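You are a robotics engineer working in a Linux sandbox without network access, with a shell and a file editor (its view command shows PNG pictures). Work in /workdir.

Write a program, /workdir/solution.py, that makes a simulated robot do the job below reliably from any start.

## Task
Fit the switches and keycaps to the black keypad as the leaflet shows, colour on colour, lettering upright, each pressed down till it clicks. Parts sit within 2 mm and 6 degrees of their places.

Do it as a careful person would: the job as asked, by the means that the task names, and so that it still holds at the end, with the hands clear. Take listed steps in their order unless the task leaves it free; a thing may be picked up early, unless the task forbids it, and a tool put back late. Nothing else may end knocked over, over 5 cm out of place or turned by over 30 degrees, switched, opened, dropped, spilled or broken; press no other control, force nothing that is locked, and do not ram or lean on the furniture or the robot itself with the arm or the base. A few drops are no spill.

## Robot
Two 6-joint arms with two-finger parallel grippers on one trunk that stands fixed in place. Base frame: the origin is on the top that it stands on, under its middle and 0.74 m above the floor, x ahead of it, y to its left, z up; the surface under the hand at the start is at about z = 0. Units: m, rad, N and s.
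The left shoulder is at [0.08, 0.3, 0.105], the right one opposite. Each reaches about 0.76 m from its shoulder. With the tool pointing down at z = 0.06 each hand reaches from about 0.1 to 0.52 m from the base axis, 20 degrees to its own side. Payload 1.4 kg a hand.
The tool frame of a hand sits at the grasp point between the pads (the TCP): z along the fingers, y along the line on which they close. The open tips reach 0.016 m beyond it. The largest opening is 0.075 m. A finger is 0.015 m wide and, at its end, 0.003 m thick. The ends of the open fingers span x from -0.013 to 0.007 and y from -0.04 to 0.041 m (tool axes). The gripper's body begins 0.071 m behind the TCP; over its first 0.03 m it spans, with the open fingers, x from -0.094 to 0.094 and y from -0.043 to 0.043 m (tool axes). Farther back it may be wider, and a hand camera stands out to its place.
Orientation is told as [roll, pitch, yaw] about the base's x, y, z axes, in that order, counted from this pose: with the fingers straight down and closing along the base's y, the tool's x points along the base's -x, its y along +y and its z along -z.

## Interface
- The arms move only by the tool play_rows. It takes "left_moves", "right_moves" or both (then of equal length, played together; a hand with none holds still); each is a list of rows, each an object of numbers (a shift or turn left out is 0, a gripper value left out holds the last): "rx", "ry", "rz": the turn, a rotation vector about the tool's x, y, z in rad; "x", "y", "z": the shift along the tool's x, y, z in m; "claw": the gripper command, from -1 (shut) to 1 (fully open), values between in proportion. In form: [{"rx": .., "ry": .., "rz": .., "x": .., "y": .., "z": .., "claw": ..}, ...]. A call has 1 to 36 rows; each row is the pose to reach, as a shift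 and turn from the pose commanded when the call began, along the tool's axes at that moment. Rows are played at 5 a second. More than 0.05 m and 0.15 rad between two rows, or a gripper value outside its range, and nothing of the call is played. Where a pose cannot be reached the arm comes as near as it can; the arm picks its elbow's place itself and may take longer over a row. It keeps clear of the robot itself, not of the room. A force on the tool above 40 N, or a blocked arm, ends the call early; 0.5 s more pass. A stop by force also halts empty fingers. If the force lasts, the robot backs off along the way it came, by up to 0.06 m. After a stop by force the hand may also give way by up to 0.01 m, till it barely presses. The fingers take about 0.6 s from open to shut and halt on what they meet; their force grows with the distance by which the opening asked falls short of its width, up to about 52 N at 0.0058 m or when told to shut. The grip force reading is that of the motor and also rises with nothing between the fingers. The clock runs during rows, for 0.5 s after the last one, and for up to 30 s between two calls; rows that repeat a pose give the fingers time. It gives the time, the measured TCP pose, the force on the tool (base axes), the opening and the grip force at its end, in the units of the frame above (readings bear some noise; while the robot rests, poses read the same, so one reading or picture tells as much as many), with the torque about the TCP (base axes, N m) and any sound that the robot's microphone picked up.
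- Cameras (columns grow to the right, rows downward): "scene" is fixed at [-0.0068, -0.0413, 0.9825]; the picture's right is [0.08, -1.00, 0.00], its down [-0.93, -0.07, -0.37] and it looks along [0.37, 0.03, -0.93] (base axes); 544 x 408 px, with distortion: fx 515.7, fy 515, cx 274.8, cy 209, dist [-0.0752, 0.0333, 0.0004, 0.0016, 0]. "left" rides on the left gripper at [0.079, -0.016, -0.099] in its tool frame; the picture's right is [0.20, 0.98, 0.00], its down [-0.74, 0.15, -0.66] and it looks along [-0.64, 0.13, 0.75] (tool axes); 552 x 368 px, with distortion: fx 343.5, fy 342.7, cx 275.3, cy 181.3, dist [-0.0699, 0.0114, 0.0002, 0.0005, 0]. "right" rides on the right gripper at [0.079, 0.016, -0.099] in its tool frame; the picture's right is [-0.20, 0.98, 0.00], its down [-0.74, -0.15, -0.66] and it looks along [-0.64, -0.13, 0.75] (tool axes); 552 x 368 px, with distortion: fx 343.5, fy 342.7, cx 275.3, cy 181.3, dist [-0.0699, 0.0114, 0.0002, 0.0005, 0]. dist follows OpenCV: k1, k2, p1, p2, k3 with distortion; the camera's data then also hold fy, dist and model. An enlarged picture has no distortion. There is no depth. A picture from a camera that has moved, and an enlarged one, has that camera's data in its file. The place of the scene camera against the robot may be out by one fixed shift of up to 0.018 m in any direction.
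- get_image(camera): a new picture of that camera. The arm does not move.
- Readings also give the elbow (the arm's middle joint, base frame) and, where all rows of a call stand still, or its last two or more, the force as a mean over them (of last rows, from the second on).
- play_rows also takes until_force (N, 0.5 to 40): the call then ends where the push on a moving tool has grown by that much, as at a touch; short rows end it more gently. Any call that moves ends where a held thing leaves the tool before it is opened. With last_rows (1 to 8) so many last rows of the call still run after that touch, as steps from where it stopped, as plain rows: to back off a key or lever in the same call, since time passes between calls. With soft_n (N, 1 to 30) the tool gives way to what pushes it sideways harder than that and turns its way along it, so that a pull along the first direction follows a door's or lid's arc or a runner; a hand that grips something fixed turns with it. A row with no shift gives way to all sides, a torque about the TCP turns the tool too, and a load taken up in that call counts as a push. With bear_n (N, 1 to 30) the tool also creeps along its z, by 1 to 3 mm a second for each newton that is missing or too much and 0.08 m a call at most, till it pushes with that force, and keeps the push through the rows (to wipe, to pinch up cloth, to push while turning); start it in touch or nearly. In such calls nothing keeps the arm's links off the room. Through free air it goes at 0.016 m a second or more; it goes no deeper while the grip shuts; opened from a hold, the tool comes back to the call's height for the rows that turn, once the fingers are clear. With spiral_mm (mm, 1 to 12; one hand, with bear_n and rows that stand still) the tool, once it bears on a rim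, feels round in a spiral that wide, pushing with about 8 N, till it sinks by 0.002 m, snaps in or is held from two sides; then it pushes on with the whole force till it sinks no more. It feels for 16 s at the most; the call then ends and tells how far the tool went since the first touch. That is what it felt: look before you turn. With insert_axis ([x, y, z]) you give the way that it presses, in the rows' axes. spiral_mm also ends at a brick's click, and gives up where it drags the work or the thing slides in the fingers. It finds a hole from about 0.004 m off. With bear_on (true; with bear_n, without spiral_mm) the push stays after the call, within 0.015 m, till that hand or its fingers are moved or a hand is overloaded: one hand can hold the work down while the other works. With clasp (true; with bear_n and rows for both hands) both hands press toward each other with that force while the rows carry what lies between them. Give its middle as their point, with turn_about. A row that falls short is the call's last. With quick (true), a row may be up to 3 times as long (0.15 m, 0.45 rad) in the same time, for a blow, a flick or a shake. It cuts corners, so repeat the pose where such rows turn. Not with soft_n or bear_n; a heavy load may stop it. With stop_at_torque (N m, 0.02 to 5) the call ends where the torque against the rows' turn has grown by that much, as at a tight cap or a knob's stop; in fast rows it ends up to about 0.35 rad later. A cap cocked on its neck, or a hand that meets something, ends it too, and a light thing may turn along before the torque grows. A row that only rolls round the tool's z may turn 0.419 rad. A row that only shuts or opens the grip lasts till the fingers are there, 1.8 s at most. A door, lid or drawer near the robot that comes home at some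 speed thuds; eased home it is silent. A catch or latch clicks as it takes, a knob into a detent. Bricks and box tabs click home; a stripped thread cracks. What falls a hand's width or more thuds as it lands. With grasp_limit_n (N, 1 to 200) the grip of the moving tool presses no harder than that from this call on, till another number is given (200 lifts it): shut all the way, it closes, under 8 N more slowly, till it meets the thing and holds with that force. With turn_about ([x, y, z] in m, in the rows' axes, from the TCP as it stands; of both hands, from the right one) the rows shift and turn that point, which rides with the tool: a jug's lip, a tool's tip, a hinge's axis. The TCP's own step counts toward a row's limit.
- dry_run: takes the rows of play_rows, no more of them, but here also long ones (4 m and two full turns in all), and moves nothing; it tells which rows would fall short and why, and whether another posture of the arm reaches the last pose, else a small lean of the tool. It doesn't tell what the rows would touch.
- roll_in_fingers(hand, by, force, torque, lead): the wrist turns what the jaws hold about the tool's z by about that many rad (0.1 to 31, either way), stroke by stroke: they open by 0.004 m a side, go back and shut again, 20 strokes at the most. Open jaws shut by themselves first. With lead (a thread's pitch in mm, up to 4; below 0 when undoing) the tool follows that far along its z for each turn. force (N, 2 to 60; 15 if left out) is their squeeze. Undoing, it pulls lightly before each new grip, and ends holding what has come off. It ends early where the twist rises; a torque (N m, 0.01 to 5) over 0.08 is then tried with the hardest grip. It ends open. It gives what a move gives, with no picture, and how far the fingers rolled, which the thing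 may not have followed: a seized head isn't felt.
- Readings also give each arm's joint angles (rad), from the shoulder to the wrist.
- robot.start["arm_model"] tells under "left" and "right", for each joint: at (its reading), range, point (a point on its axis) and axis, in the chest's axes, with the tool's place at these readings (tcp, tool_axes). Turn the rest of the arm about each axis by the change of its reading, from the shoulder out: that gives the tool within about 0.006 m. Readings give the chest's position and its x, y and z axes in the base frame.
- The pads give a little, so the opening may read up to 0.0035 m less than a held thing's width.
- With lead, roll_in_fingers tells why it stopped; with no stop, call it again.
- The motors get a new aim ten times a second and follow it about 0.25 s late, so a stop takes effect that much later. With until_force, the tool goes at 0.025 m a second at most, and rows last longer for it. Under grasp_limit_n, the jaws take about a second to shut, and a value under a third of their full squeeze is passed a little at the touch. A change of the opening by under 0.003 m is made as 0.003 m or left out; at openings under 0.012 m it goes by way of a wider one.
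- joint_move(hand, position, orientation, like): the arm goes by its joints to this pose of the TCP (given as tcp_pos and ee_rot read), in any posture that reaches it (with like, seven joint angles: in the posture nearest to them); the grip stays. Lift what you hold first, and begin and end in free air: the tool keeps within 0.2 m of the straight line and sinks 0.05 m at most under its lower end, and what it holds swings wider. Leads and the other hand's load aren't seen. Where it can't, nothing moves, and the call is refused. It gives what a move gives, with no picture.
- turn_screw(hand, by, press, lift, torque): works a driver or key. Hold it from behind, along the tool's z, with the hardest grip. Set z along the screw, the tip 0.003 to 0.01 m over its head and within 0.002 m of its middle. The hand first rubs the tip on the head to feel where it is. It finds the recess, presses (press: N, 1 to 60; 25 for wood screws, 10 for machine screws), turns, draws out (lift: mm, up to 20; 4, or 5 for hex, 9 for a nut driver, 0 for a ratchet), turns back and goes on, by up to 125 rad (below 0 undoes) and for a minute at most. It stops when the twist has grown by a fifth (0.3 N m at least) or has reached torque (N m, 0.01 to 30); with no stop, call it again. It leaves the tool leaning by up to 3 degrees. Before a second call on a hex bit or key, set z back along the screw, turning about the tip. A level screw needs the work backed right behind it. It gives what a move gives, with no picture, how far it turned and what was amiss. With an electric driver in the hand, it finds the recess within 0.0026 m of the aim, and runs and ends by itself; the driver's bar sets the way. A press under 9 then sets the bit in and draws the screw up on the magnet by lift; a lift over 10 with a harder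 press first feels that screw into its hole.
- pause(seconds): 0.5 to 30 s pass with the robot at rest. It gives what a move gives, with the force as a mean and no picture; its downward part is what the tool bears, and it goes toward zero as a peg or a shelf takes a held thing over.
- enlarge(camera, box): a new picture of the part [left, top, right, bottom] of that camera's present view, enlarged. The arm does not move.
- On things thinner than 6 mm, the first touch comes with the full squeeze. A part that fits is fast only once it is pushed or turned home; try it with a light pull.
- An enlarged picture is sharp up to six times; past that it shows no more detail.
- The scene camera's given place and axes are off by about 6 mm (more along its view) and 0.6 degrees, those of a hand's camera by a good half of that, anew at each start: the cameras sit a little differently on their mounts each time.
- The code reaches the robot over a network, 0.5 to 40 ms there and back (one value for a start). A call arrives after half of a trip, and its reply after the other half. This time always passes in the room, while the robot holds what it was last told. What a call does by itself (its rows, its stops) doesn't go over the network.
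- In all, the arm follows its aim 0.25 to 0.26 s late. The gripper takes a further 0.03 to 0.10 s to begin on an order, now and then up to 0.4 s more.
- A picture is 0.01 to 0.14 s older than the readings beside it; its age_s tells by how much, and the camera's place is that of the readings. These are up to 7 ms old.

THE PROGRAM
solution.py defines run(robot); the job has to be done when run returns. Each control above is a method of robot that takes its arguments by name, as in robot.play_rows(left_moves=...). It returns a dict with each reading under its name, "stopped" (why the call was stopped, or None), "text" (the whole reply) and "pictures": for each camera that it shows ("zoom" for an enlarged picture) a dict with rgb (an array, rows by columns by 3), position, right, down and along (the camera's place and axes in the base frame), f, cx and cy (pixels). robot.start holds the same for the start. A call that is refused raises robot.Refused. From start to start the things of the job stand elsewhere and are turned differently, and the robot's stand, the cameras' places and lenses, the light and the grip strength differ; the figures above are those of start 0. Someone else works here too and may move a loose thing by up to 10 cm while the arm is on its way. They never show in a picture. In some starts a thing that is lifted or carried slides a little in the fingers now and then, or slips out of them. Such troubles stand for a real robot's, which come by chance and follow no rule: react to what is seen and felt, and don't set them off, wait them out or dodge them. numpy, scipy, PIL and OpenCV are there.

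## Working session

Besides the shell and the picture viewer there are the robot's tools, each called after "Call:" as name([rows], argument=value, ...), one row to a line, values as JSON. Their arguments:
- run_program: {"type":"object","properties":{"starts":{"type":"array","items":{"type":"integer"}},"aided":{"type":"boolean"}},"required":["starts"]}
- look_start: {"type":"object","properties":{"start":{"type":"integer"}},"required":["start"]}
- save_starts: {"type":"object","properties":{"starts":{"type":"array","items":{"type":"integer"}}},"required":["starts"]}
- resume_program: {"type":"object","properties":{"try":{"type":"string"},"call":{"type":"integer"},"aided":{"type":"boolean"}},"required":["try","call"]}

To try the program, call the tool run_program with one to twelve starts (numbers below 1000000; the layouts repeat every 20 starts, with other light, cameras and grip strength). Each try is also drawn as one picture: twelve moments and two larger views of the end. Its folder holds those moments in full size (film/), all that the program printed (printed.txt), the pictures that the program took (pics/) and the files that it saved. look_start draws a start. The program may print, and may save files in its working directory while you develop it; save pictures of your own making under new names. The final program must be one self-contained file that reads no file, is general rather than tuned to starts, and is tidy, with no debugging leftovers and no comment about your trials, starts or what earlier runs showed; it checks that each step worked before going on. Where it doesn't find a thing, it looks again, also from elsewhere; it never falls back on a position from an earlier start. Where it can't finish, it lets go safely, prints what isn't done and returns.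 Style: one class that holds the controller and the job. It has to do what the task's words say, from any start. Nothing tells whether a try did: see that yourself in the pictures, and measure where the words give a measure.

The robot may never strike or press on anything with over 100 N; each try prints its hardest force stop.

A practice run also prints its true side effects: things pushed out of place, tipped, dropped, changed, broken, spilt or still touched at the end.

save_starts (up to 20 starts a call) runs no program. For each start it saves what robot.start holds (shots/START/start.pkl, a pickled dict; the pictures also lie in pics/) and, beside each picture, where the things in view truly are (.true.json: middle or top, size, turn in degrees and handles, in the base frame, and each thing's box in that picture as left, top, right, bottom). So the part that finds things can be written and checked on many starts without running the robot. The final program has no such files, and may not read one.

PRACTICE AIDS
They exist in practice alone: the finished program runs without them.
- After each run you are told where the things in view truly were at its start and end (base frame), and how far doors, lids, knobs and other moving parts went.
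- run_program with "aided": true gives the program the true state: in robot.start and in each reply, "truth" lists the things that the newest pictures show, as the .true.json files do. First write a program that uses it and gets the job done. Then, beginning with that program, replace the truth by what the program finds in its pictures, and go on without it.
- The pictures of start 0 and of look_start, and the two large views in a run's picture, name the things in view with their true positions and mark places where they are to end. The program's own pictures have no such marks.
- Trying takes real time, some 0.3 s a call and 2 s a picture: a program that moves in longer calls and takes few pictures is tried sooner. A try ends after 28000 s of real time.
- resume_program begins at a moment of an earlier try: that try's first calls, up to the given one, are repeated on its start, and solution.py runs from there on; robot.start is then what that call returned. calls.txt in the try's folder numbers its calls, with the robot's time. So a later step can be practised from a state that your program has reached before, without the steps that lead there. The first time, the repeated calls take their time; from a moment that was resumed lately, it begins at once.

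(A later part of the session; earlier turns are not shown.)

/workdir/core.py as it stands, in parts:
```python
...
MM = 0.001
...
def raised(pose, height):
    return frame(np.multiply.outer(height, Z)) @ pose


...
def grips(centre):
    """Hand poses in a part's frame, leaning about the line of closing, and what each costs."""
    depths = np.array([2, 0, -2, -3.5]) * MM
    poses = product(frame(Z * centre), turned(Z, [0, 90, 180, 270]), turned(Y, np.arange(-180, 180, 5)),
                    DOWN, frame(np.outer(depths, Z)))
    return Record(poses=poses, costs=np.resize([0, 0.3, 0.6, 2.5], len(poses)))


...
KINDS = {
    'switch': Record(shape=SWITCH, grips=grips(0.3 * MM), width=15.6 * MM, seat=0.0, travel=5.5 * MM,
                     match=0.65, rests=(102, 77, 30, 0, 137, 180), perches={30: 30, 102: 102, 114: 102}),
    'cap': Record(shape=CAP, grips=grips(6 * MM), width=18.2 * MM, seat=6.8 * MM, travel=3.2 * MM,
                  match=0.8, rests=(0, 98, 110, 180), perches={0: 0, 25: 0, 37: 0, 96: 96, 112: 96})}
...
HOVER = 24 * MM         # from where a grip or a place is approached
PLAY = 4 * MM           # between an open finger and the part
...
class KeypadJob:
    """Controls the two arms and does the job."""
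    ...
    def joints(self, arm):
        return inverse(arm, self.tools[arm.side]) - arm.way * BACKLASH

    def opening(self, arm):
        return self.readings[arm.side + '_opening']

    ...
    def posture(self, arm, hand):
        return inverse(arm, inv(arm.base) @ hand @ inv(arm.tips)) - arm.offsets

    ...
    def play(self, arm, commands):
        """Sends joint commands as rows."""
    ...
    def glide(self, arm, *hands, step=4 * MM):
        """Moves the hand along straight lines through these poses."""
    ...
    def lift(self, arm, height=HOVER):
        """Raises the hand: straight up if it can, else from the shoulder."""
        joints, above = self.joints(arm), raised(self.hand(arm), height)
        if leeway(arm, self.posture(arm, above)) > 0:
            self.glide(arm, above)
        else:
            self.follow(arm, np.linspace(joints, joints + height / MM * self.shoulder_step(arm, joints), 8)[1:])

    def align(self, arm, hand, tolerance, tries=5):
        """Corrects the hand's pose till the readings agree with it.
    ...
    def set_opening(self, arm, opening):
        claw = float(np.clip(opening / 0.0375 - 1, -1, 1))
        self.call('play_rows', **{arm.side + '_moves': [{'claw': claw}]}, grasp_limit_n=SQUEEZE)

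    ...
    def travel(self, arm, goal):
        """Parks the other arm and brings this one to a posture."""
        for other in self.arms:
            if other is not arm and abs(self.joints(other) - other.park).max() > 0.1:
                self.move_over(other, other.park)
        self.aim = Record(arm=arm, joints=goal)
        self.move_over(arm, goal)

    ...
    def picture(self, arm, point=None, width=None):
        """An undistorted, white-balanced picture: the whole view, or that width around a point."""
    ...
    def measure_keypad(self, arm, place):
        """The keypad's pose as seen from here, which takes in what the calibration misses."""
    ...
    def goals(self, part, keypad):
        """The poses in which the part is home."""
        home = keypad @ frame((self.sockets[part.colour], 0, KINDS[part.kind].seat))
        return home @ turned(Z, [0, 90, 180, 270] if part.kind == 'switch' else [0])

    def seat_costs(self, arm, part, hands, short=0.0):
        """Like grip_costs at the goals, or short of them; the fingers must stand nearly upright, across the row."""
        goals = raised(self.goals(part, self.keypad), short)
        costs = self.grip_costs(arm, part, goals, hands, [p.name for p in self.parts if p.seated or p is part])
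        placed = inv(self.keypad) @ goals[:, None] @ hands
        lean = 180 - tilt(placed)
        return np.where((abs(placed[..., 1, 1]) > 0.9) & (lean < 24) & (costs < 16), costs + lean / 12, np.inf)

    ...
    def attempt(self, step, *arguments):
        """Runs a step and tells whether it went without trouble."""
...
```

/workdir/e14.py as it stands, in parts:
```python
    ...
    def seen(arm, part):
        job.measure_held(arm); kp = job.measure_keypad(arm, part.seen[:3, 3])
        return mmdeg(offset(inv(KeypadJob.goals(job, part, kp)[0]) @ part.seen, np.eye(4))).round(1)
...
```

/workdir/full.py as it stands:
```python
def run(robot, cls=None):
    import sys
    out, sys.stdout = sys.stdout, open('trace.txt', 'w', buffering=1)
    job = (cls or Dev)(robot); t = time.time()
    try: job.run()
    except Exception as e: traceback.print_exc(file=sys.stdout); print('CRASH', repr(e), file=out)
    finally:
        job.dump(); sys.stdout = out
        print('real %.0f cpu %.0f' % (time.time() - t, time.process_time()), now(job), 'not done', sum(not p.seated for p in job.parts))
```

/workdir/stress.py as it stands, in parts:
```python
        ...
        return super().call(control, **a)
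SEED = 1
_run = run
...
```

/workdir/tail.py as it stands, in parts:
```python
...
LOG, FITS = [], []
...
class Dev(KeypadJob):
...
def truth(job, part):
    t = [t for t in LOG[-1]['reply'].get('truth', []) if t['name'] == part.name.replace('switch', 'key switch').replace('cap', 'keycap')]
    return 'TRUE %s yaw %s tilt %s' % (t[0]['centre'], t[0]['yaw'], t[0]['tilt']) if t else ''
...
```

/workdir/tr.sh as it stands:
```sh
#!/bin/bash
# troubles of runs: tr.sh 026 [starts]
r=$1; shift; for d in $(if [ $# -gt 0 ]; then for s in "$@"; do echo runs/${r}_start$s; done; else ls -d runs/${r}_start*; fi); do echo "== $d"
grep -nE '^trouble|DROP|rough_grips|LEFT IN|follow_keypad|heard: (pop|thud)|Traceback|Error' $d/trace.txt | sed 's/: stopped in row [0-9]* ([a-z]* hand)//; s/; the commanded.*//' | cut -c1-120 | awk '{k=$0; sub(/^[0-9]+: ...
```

Call:
run_program(starts=[100,101,102,103,104,105,106,107,108,109])

```text
start 100: the program ran to its end; ended at 1092 s after 564 calls; force stops 0; side effects: none; picture: runs/035_start100/film.png
truly, at the start (base frame, m): red key switch middle [0.461, -0.097, 0.013], turned 127.0 degrees; red keycap middle [0.473, -0.16, 0.012], turned -84.0 degrees; yellow key switch middle [0.432, 0.195, 0.013], turned 24.0 degrees; yellow keycap middle [0.469, -0.331, 0.012], turned 88.0 degrees; green key switch middle [0.413, 0.014, 0.013], turned -179.0 degrees; green keycap middle [0.42, -0.261, 0.012], turned -77.0 degrees; blue key switch middle [0.461, -0.22, 0.013], turned 138.0 degrees; blue keycap middle [0.347, -0.236, 0.012], turned -26.0 degrees; orange key switch middle [0.445, -0.043, 0.013], turned 119.0 degrees; orange keycap middle [0.417, -0.448, 0.012], turned 95.0 degrees; keypad case middle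 [0.345, -0.13, 0.022], turned -90.0 degrees; grey job board middle [0.355, -0.13, 0.008], turned -90.0 degrees; keypad leaflet middle [0.63, -0.13, 0.133], turned -90.0 degrees
truly, at the end (base frame, m): red keycap middle [0.345, -0.078, 0.039], turned -90.0 degrees; yellow key switch middle [0.345, -0.098, 0.029], turned 90.0 degrees; yellow keycap middle [0.345, -0.098, 0.039], turned -90.0 degrees; green keycap middle [0.345, -0.118, 0.039], turned -90.0 degrees; blue key switch middle [0.345, -0.138, 0.029], turned 90.0 degrees; blue keycap middle [0.345, -0.138, 0.039], turned -90.0 degrees; orange key switch middle [0.345, -0.158, 0.029], turned 90.0 degrees; orange keycap middle [0.345, -0.158, 0.039], turned -90.0 degrees; keypad case middle [0.345, -0.13, 0.022], turned -90.0 degrees; grey job board middle [0.355, -0.13, 0.008], turned -90.0 degrees; keypad leaflet middle [0.63, -0.13, 0.133], turned -90.0 degrees
the red switch is home: it clicked
the yellow switch is home: it clicked
the green switch is home: it clicked
the blue switch is home: it clicked
the orange switch is home: it clicked
the red cap is home: it clicked
the yellow cap is home: it clicked
the green cap is home: it clicked
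the blue cap is home: it clicked
the orange cap is home: it clicked
all switches and caps are home

start 101: the program ran to its end; ended at 1251 s after 641 calls; force stops 0; side effects: none; picture: runs/035_start101/film.png
truly, at the start (base frame, m): red key switch middle [0.352, 0.054, 0.013], turned -60.0 degrees; red keycap middle [0.412, -0.203, 0.012], turned 70.0 degrees; yellow key switch middle [0.397, 0.227, 0.013], turned 156.0 degrees; yellow keycap middle [0.318, -0.277, 0.012], turned -40.0 degrees; green key switch middle [0.298, 0.132, 0.013], turned -105.0 degrees; green keycap middle [0.402, -0.07, 0.012], turned -67.0 degrees; blue key switch middle [0.426, 0.144, 0.013], turned -22.0 degrees; blue keycap middle [0.34, 0.018, 0.012], turned -93.0 degrees; orange key switch middle [0.373, -0.213, 0.013], turned 69.0 degrees; keypad case middle [0.295, -0.08, 0.022], turned -90.0 degrees; grey job board middle [0.305, -0.08, 0.008], turned -90.0 degrees; keypad leaflet middle [0.58, -0.08, 0.133], turned -90.0 degrees
truly, at the end (base frame, m): red keycap middle [0.295, -0.028, 0.039], turned -90.0 degrees; yellow key switch middle [0.295, -0.048, 0.029], turned 90.0 degrees; yellow keycap middle [0.295, -0.048, 0.039], turned -90.0 degrees; green keycap middle [0.295, -0.068, 0.039], turned -90.0 degrees; blue key switch middle [0.295, -0.088, 0.029], turned 91.0 degrees; blue keycap middle [0.295, -0.088, 0.039], turned -90.0 degrees; orange keycap middle [0.295, -0.108, 0.039], turned -90.0 degrees; keypad case middle [0.295, -0.08, 0.022], turned -90.0 degrees; grey job board middle [0.305, -0.08, 0.008], turned -90.0 degrees; keypad leaflet middle [0.58, -0.08, 0.133], turned -90.0 degrees
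the red switch is home: it clicked
the yellow switch is home: it clicked
the green switch is home: it clicked
the blue switch is home: it clicked
the orange switch is home: it clicked
trouble with the red cap: it is no longer where it was
the red cap is home: it clicked
the yellow cap is home: it clicked
the green cap is home: it clicked
the blue cap is home: it clicked
the orange cap is home: it clicked
all switches and caps are home

start 102: the program ran to its end; ended at 1244 s after 608 calls; force stops 0; side effects: none; picture: runs/035_start102/film.png
truly, at the start (base frame, m): red key switch middle [0.39, -0.044, 0.013], turned 80.0 degrees; red keycap middle [0.373, -0.287, 0.012], turned 104.0 degrees; yellow key switch middle [0.3, 0.179, 0.013], turned 71.0 degrees; yellow keycap middle [0.317, -0.214, 0.012], turned 73.0 degrees; green key switch middle [0.296, 0.06, 0.013], turned -53.0 degrees; green keycap middle [0.317, 0.02, 0.012], turned 125.0 degrees; blue key switch middle [0.354, 0.1, 0.013], turned 124.0 degrees; blue keycap middle [0.381, -0.081, 0.012], turned 162.0 degrees; orange key switch middle [0.317, -0.181, 0.013], turned -36.0 degrees; orange keycap middle [0.361, -0.363, 0.012], turned -72.0 degrees; keypad case middle [0.295, -0.08, 0.022], turned -90.0 degrees; grey job board middle [0.305, -0.08, 0.008], turned -90.0 degrees; keypad leaflet middle [0.58, -0.08, 0.133], turned -90.0 degrees
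truly, at the end (base frame, m): red key switch middle [0.295, -0.028, 0.029], turned 90.0 degrees; red keycap middle [0.295, -0.028, 0.039], turned -90.0 degrees; yellow keycap middle [0.295, -0.048, 0.039], turned -90.0 degrees; green keycap middle [0.295, -0.068, 0.039], turned -90.0 degrees; blue keycap middle [0.295, -0.088, 0.039], turned -90.0 degrees; orange key switch middle [0.295, -0.108, 0.029], turned -90.0 degrees; orange keycap middle [0.295, -0.108, 0.039], turned -90.0 degrees; keypad case middle [0.295, -0.08, 0.022], turned -90.0 degrees; grey job board middle [0.305, -0.08, 0.008], turned -90.0 degrees; keypad leaflet middle [0.58, -0.08, 0.133], turned -90.0 degrees
the red switch is home: it clicked
trouble with the yellow switch: the left arm was stopped: stopped in row 35 (left hand): the held thing left the tool; the commanded pose is now the measured one
the yellow switch is home: it clicked
the green switch is home: it clicked
the blue switch is home: a firm push moves it no more
trouble with the orange switch: the right arm was stopped: stopped in row 12 (right hand): the held thing left the tool; the commanded pose is now the measured one
the orange switch is home: it clicked
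the red cap is home: it clicked
the yellow cap is home: it clicked
the green cap is home: it clicked
the blue cap is home: it clicked
the orange cap is home: it clicked
all switches and caps are home

start 103: the program ran to its end; ended at 1205 s after 616 calls; force stops 0; side effects: none; picture: runs/035_start103/film.png
truly, at the start (base frame, m): red key switch middle [0.354, -0.167, 0.013], turned -43.0 degrees; red keycap middle [0.385, -0.334, 0.012], turned 41.0 degrees; yellow key switch middle [0.303, 0.167, 0.013], turned -30.0 degrees; yellow keycap middle [0.363, -0.069, 0.012], turned 12.0 degrees; green key switch middle [0.39, -0.235, 0.013], turned -152.0 degrees; green keycap middle [0.399, -0.091, 0.012], turned -144.0 degrees; blue key switch middle [0.297, -0.243, 0.013], turned 92.0 degrees; blue keycap middle [0.414, -0.29, 0.012], turned -67.0 degrees; orange key switch middle [0.31, -0.017, 0.013], turned -39.0 degrees; orange keycap middle [0.422, -0.359, 0.012], turned -11.0 degrees; keypad case middle [0.295, -0.13, 0.022], turned -90.0 degrees; grey job board middle [0.305, -0.13, 0.008], turned -90.0 degrees; keypad leaflet middle [0.58, -0.13, 0.133], turned -90.0 degrees
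truly, at the end (base frame, m): red keycap middle [0.295, -0.078, 0.039], turned -90.0 degrees; yellow keycap middle [0.295, -0.098, 0.039], turned -90.0 degrees; green keycap middle [0.295, -0.118, 0.039], turned -90.0 degrees; blue keycap middle [0.295, -0.138, 0.039], turned -90.0 degrees; orange key switch middle [0.295, -0.158, 0.029], turned 90.0 degrees; orange keycap middle [0.295, -0.158, 0.039], turned -90.0 degrees; keypad case middle [0.295, -0.13, 0.022], turned -90.0 degrees; grey job board middle [0.305, -0.13, 0.008], turned -90.0 degrees; keypad leaflet middle [0.58, -0.13, 0.133], turned -90.0 degrees
the red switch is home: it clicked
the yellow switch is home: it clicked
the green switch is home: it clicked
the blue switch is home: it clicked
the orange switch is home: it clicked
the red cap is home: it clicked
the yellow cap is home: it clicked
the green cap is home: it clicked
the blue cap is home: it clicked
the orange cap is home: it clicked
all switches and caps are home

start 104: the program ran to its end; ended at 1226 s after 616 calls; force stops 0; side effects: none; picture: runs/035_start104/film.png
truly, at the start (base frame, m): red key switch middle [0.388, -0.001, 0.013], turned 130.0 degrees; red keycap middle [0.364, -0.338, 0.012], turned 92.0 degrees; yellow key switch middle [0.329, 0.158, 0.013], turned -126.0 degrees; yellow keycap middle [0.426, -0.139, 0.012], turned 48.0 degrees; green key switch middle [0.385, -0.131, 0.013], turned -101.0 degrees; green keycap middle [0.314, -0.386, 0.012], turned -42.0 degrees; blue key switch middle [0.366, 0.039, 0.013], turned 15.0 degrees; blue keycap middle [0.383, -0.401, 0.012], turned 142.0 degrees; orange key switch middle [0.357, -0.086, 0.013], turned -3.0 degrees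; orange keycap middle [0.374, -0.513, 0.012], turned 90.0 degrees; keypad case middle [0.295, -0.18, 0.022], turned -90.0 degrees; grey job board middle [0.305, -0.18, 0.008], turned -90.0 degrees; keypad leaflet middle [0.58, -0.17, 0.133], turned -89.0 degrees
truly, at the end (base frame, m): red keycap middle [0.295, -0.128, 0.039], turned -89.0 degrees; yellow key switch middle [0.295, -0.148, 0.029], turned 90.0 degrees; yellow keycap middle [0.295, -0.148, 0.039], turned -90.0 degrees; green key switch middle [0.295, -0.168, 0.029], turned 90.0 degrees; green keycap middle [0.295, -0.168, 0.039], turned -90.0 degrees; blue key switch middle [0.295, -0.188, 0.029], turned 90.0 degrees; blue keycap middle [0.295, -0.188, 0.039], turned -90.0 degrees; orange key switch middle [0.295, -0.208, 0.029], turned 90.0 degrees; orange keycap middle [0.295, -0.208, 0.039], turned -90.0 degrees; keypad case middle [0.295, -0.18, 0.022], turned -90.0 degrees; grey job board middle [0.305, -0.18, 0.008], turned -90.0 degrees; keypad leaflet middle [0.58, -0.17, 0.133], turned -89.0 degrees
the red switch is home: it clicked
the yellow switch is home: it clicked
the green switch is home: it clicked
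the blue switch is home: a firm push moves it no more
the orange switch is home: it clicked
the red cap is home: it clicked
trouble with the yellow cap: the right arm was stopped: stopped in row 28 (right hand): the held thing left the tool; the commanded pose is now the measured one
the yellow cap is home: it clicked
the green cap is home: it clicked
the blue cap is home: it clicked
the orange cap is home: it clicked
all switches and caps are home

start 105: the program ran to its end; ended at 1169 s after 595 calls; force stops 0; side effects: none; picture: runs/035_start105/film.png
truly, at the start (base frame, m): red key switch middle [0.36, -0.028, 0.013], turned -166.0 degrees; red keycap middle [0.43, -0.096, 0.012], turned -49.0 degrees; yellow key switch middle [0.358, 0.111, 0.014], turned -2.0 degrees; yellow keycap middle [0.443, -0.306, 0.012], turned -73.0 degrees; green key switch middle [0.349, 0.028, 0.013], turned 168.0 degrees; green keycap middle [0.409, -0.143, 0.012], turned 113.0 degrees; blue key switch middle [0.44, 0.064, 0.013], turned 108.0 degrees; blue keycap middle [0.371, -0.318, 0.012], turned 131.0 degrees; orange key switch middle [0.319, -0.021, 0.013], turned -172.0 degrees; orange keycap middle [0.333, -0.467, 0.012], turned 36.0 degrees; keypad case middle [0.345, -0.13, 0.022], turned -90.0 degrees; grey job board middle [0.355, -0.13, 0.008], turned -90.0 degrees; keypad leaflet middle [0.63, -0.127, 0.133], turned -89.0 degrees
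truly, at the end (base frame, m): red keycap middle [0.345, -0.078, 0.039], turned -90.0 degrees; yellow keycap middle [0.345, -0.098, 0.039], turned -90.0 degrees; green keycap middle [0.345, -0.118, 0.039], turned -91.0 degrees; blue key switch middle [0.345, -0.138, 0.029], turned -90.0 degrees; blue keycap middle [0.345, -0.138, 0.039], turned -90.0 degrees; orange key switch middle [0.345, -0.158, 0.029], turned 90.0 degrees; orange keycap middle [0.345, -0.158, 0.039], turned -90.0 degrees; keypad case middle [0.345, -0.13, 0.022], turned -90.0 degrees; grey job board middle [0.355, -0.13, 0.008], turned -90.0 degrees; keypad leaflet middle [0.63, -0.127, 0.133], turned -89.0 degrees
the red switch is home: it clicked
the yellow switch is home: it clicked
the green switch is home: a firm push moves it no more
trouble with the blue switch: it is no longer where it was
the blue switch is home: it clicked
the orange switch is home: it clicked
the red cap is home: it clicked
the yellow cap is home: it clicked
the green cap is home: it clicked
the blue cap is home: it clicked
the orange cap is home: it clicked
all switches and caps are home

start 106: the program ran to its end; ended at 1300 s after 673 calls; force stops 0; side effects: none; picture: runs/035_start106/film.png
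truly, at the start (base frame, m): red key switch middle [0.28, 0.168, 0.013], turned -15.0 degrees; red keycap middle [0.316, -0.129, 0.012], turned -131.0 degrees; yellow key switch middle [0.4, 0.245, 0.013], turned 89.0 degrees; yellow keycap middle [0.328, -0.237, 0.012], turned 107.0 degrees; green key switch middle [0.384, -0.139, 0.013], turned -91.0 degrees; green keycap middle [0.418, -0.114, 0.012], turned -145.0 degrees; blue key switch middle [0.395, 0.117, 0.013], turned 110.0 degrees; blue keycap middle [0.285, -0.166, 0.012], turned 16.0 degrees; orange key switch middle [0.412, 0.0, 0.013], turned 46.0 degrees; orange keycap middle [0.394, -0.306, 0.012], turned 149.0 degrees; keypad case middle [0.295, -0.03, 0.022], turned -90.0 degrees; grey job board middle [0.305, -0.03, 0.008], turned -90.0 degrees; keypad leaflet middle [0.58, -0.03, 0.133], turned -90.0 degrees
truly, at the end (base frame, m): red keycap middle [0.295, 0.022, 0.039], turned -90.0 degrees; yellow key switch middle [0.295, 0.002, 0.029], turned 90.0 degrees; yellow keycap middle [0.295, 0.002, 0.039], turned -90.0 degrees; green keycap middle [0.295, -0.018, 0.039], turned -90.0 degrees; blue keycap middle [0.295, -0.038, 0.039], turned -90.0 degrees; orange key switch middle [0.295, -0.058, 0.029], turned 90.0 degrees; orange keycap middle [0.295, -0.058, 0.039], turned -90.0 degrees; keypad case middle [0.295, -0.03, 0.022], turned -90.0 degrees; grey job board middle [0.305, -0.03, 0.008], turned -90.0 degrees; keypad leaflet middle [0.58, -0.03, 0.133], turned -90.0 degrees
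the red switch is home: it clicked
the yellow switch is home: it clicked
the green switch is home: it clicked
the blue switch is home: it clicked
trouble with the orange switch: the left arm was stopped: stopped in row 11 (left hand): the held thing left the tool; the commanded pose is now the measured one
the orange switch is home: it clicked
the red cap is home: it clicked
the yellow cap is home: it clicked
the green cap is home: it clicked
the blue cap is home: it clicked
the orange cap is home: it clicked
all switches and caps are home

start 107: the program ran to its end; ended at 1227 s after 636 calls; force stops 0; side effects: none; picture: runs/035_start107/film.png
truly, at the start (base frame, m): red key switch middle [0.412, 0.048, 0.013], turned 21.0 degrees; red keycap middle [0.412, -0.302, 0.012], turned -36.0 degrees; yellow key switch middle [0.338, 0.221, 0.013], turned 146.0 degrees; yellow keycap middle [0.476, -0.211, 0.012], turned 77.0 degrees; green key switch middle [0.317, -0.226, 0.013], turned 150.0 degrees; green keycap middle [0.449, -0.023, 0.012], turned -151.0 degrees; blue key switch middle [0.466, 0.133, 0.013], turned 13.0 degrees; blue keycap middle [0.468, -0.257, 0.012], turned -99.0 degrees; orange key switch middle [0.41, -0.036, 0.013], turned 17.0 degrees; orange keycap middle [0.333, -0.386, 0.012], turned -46.0 degrees; keypad case middle [0.345, -0.08, 0.022], turned -90.0 degrees; grey job board middle [0.355, -0.08, 0.008], turned -90.0 degrees; keypad leaflet middle [0.63, -0.08, 0.133], turned -90.0 degrees
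truly, at the end (base frame, m): red keycap middle [0.345, -0.028, 0.039], turned -90.0 degrees; yellow keycap middle [0.345, -0.048, 0.039], turned -90.0 degrees; green keycap middle [0.345, -0.068, 0.039], turned -90.0 degrees; blue key switch middle [0.345, -0.088, 0.029], turned 90.0 degrees; blue keycap middle [0.345, -0.088, 0.039], turned -90.0 degrees; orange keycap middle [0.345, -0.108, 0.039], turned -90.0 degrees; keypad case middle [0.345, -0.08, 0.022], turned -90.0 degrees; grey job board middle [0.355, -0.08, 0.008], turned -90.0 degrees
the red switch is home: it clicked
the yellow switch is home: it clicked
the green switch is home: it clicked
the blue switch is home: a firm push moves it no more
the orange switch is home: it clicked
the red cap is home: it clicked
the yellow cap is home: a firm push moves it no more
the green cap is home: it clicked
the blue cap is home: it clicked
the orange cap is home: it clicked
all switches and caps are home

start 108: the program ran to its end; ended at 1334 s after 710 calls; force stops 0; side effects: none; picture: runs/035_start108/film.png
truly, at the start (base frame, m): red key switch middle [0.437, -0.111, 0.013], turned -169.0 degrees; red keycap middle [0.467, -0.354, 0.012], turned 172.0 degrees; yellow key switch middle [0.422, 0.153, 0.013], turned -34.0 degrees; yellow keycap middle [0.397, -0.242, 0.012], turned -10.0 degrees; green key switch middle [0.464, -0.18, 0.013], turned 36.0 degrees; green keycap middle [0.421, -0.31, 0.012], turned 80.0 degrees; blue key switch middle [0.441, 0.044, 0.013], turned -143.0 degrees; blue keycap middle [0.469, -0.22, 0.012], turned 161.0 degrees; orange key switch middle [0.442, 0.011, 0.013], turned -63.0 degrees; orange keycap middle [0.343, -0.407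, 0.012], turned 143.0 degrees; keypad case middle [0.345, -0.13, 0.022], turned -90.0 degrees; grey job board middle [0.355, -0.13, 0.008], turned -90.0 degrees; keypad leaflet middle [0.629, -0.116, 0.133], turned -90.0 degrees
truly, at the end (base frame, m): red keycap middle [0.344, -0.078, 0.039], turned -90.0 degrees; yellow key switch middle [0.344, -0.098, 0.029], turned 90.0 degrees; yellow keycap middle [0.344, -0.098, 0.039], turned -90.0 degrees; green keycap middle [0.345, -0.118, 0.039], turned -90.0 degrees; blue key switch middle [0.345, -0.138, 0.029], turned 91.0 degrees; blue keycap middle [0.345, -0.138, 0.039], turned -90.0 degrees; orange key switch middle [0.345, -0.158, 0.029], turned 90.0 degrees; orange keycap middle [0.345, -0.158, 0.039], turned -90.0 degrees; keypad case middle [0.345, -0.13, 0.022], turned -90.0 degrees; grey job board middle [0.355, -0.13, 0.008], turned -90.0 degrees; keypad leaflet middle [0.629, -0.116, 0.133], turned -90.0 degrees
the red switch is home: it clicked
trouble with the yellow switch: it caught on the rim of its socket
trouble with the yellow switch: it caught on the rim of its socket
the yellow switch is home: a firm push moves it no more
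trouble with the green switch: the right arm was stopped: stopped in row 12 (right hand): the held thing left the tool; the commanded pose is now the measured one
the green switch is home: it clicked
the blue switch is home: it clicked
the orange switch is home: it clicked
the red cap is home: it clicked
the yellow cap is home: it clicked
the green cap is home: it clicked
trouble with the blue cap: it caught on the rim of its socket
the blue cap is home: it clicked
the orange cap is home: it clicked
all switches and caps are home

start 109: the program ran to its end; ended at 1419 s after 740 calls; force stops 0; side effects: none; picture: runs/035_start109/film.png
truly, at the start (base frame, m): red key switch middle [0.455, -0.134, 0.013], turned -118.0 degrees; red keycap middle [0.418, -0.224, 0.012], turned 144.0 degrees; yellow key switch middle [0.446, 0.157, 0.013], turned -140.0 degrees; yellow keycap middle [0.477, -0.271, 0.012], turned -72.0 degrees; green key switch middle [0.318, 0.042, 0.013], turned -1.0 degrees; green keycap middle [0.344, -0.271, 0.012], turned -29.0 degrees; blue key switch middle [0.399, -0.183, 0.013], turned 11.0 degrees; blue keycap middle [0.415, -0.267, 0.012], turned 143.0 degrees; orange key switch middle [0.478, -0.101, 0.013], turned -69.0 degrees; orange keycap middle [0.398, -0.347, 0.012], turned -95.0 degrees; keypad case middle [0.345, -0.08, 0.022], turned -90.0 degrees; grey job board middle [0.355, -0.08, 0.008], turned -90.0 degrees; keypad leaflet middle [0.63, -0.08, 0.133], turned -90.0 degrees
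truly, at the end (base frame, m): red keycap middle [0.345, -0.028, 0.039], turned -90.0 degrees; yellow key switch middle [0.345, -0.048, 0.029], turned 90.0 degrees; yellow keycap middle [0.345, -0.048, 0.039], turned -89.0 degrees; green keycap middle [0.345, -0.068, 0.039], turned -90.0 degrees; blue keycap middle [0.345, -0.088, 0.039], turned -90.0 degrees; orange key switch middle [0.345, -0.108, 0.029], turned 90.0 degrees; orange keycap middle [0.345, -0.108, 0.039], turned -90.0 degrees; keypad case middle [0.345, -0.08, 0.022], turned -90.0 degrees; grey job board middle [0.355, -0.08, 0.008], turned -90.0 degrees
trouble with the red switch: the right arm was stopped: stopped in row 8 (right hand): the held thing left the tool; the commanded pose is now the measured one
the red switch is home: it clicked
the yellow switch is home: it clicked
the green switch is home: it clicked
trouble with the blue switch: it caught on the rim of its socket
the blue switch is home: it clicked
trouble with the orange switch: it could not be lined up with its socket
trouble with the orange switch: it caught on the rim of its socket
the orange switch is home: it clicked
the red cap is home: it clicked
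the yellow cap is home: it clicked
the green cap is home: it clicked
the blue cap is home: it clicked
the orange cap is home: it clicked
all switches and caps are home
```

View /workdir/runs/035_start108/film.png

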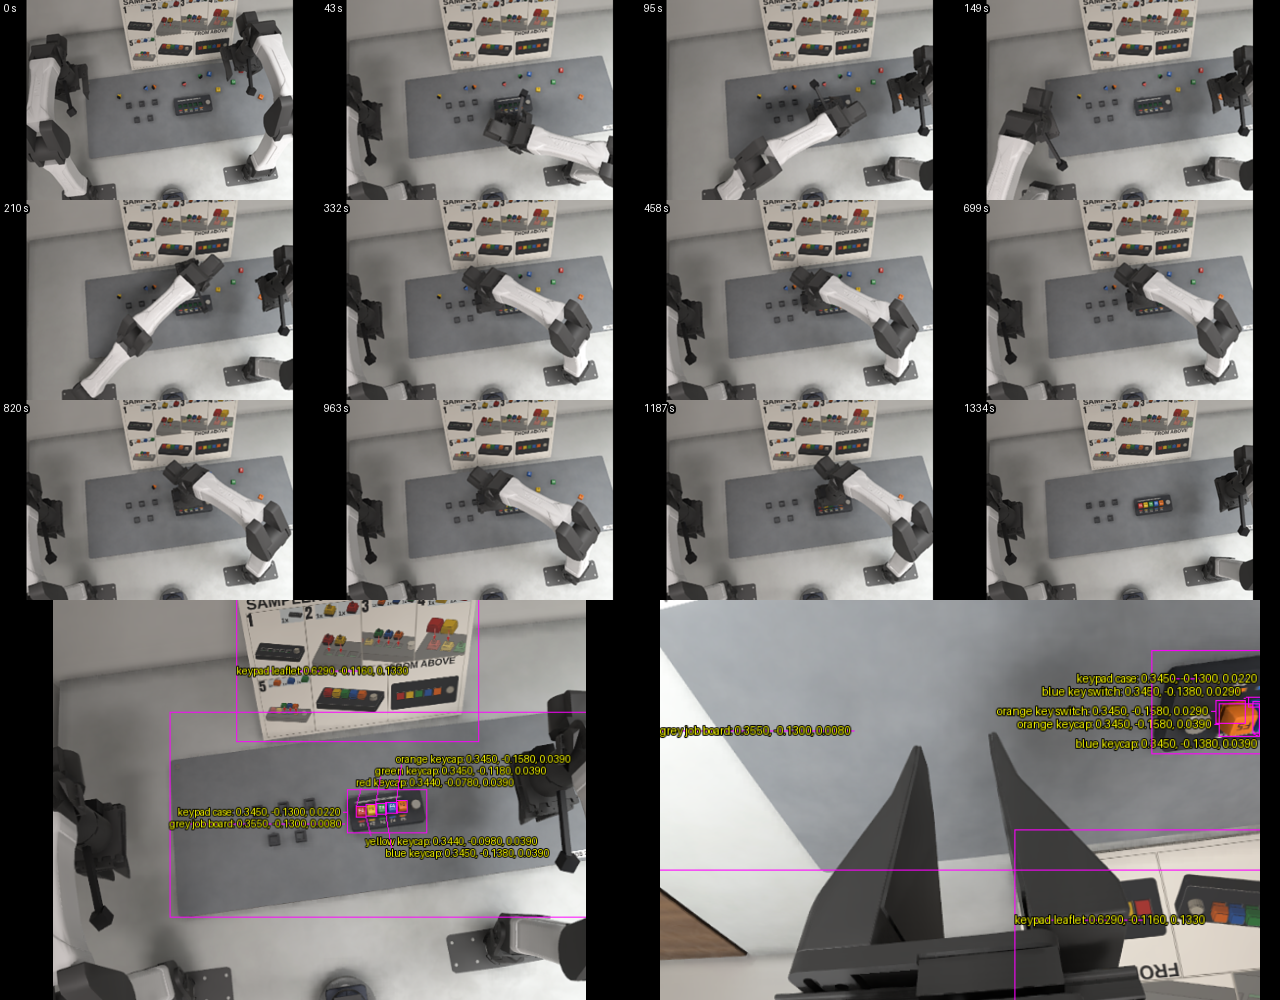

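```bash
cd /workdir && ls runs/035_start108 runs/035_start108/film && ls runs/035_start108/pics | tail -6
```

```text
runs/035_start108:
calls.txt
film
film.png
pics
printed.txt
solution.py

runs/035_start108/film:
00_0s.png
01_43s.png
02_95s.png
03_149s.png
04_210s.png
05_332s.png
06_458s.png
07_699s.png
08_820s.png
09_963s.png
10_1187s.png
11_1334s.png
761_zoom.json
761_zoom.png
767_zoom.json
767_zoom.png
768_zoom.json
768_zoom.png
```

```bash
cd /workdir && cat > pull.py <<'E'

def pull_test(self, part):
    """Practice only: is a part that was accepted without a click really fast?"""
    kind = KINDS[part.kind]
    costs = np.array([self.seat_costs(a, part, kind.grips.poses).min(0) + kind.grips.costs for a in self.arms[:1]])
    arm, g = self.arms[0], costs.argmin()
    i = self.seat_costs(arm, part, kind.grips.poses)[:, g].argmin()
    self.set_opening(arm, kind.width + 2 * PLAY)
    self.travel(arm, self.posture(arm, raised(self.goals(part, self.keypad)[i] @ kind.grips.poses[g], HOVER)))
    hand = self.goals(part, self.measure_keypad(arm, part.seen[:3, 3]))[i] @ kind.grips.poses[g]
    self.glide(arm, raised(hand, HOVER - 0.008), hand); self.align(arm, hand, 1.2 * MM)
    self.set_opening(arm, 0); z = self.hand(arm)[2, 3]
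    self.lift(arm, 8 * MM); self.picture(arm, part.seen[:3, 3], 0.11)
    pad = [(t['centre'], t['tilt']) for t in LOG[-1]['reply'].get('truth', []) if 'case' in t['name']]
    print('PULL', part.name, 'open %.1f rose %.1f' % (self.opening(arm) * 1e3, (self.hand(arm)[2, 3] - z) * 1e3), truth(self, part), 'keypad', pad)
    self.glide(arm, hand, step=MM); self.play(arm, 3 * [self.joints(arm) + arm.sag]); self.set_opening(arm, kind.width + 2 * PLAY); self.lift(arm)
    self.picture(arm, part.seen[:3, 3], 0.11); print('PULL after', truth(self, part))
def fit_part(self, part):
    was = part.seated
    KeypadJob.fit_part(self, part)
    if part.seated and not was and not part.clicked:
        def pull(p): pull_test(self, p)
        self.attempt(pull, part)
Dev.fit_part = fit_part
E
sed -i 's/^SEED = 1/SEED = 2/' stress.py; cp solution.py final_v8.py; cat core.py tail.py full.py pull.py stress.py > solution.py; python -c "import solution"; sed -i "s/DROP|rough_grips/DROP|PULL|rough_grips/" tr.sh
```

```text
(no output)
```

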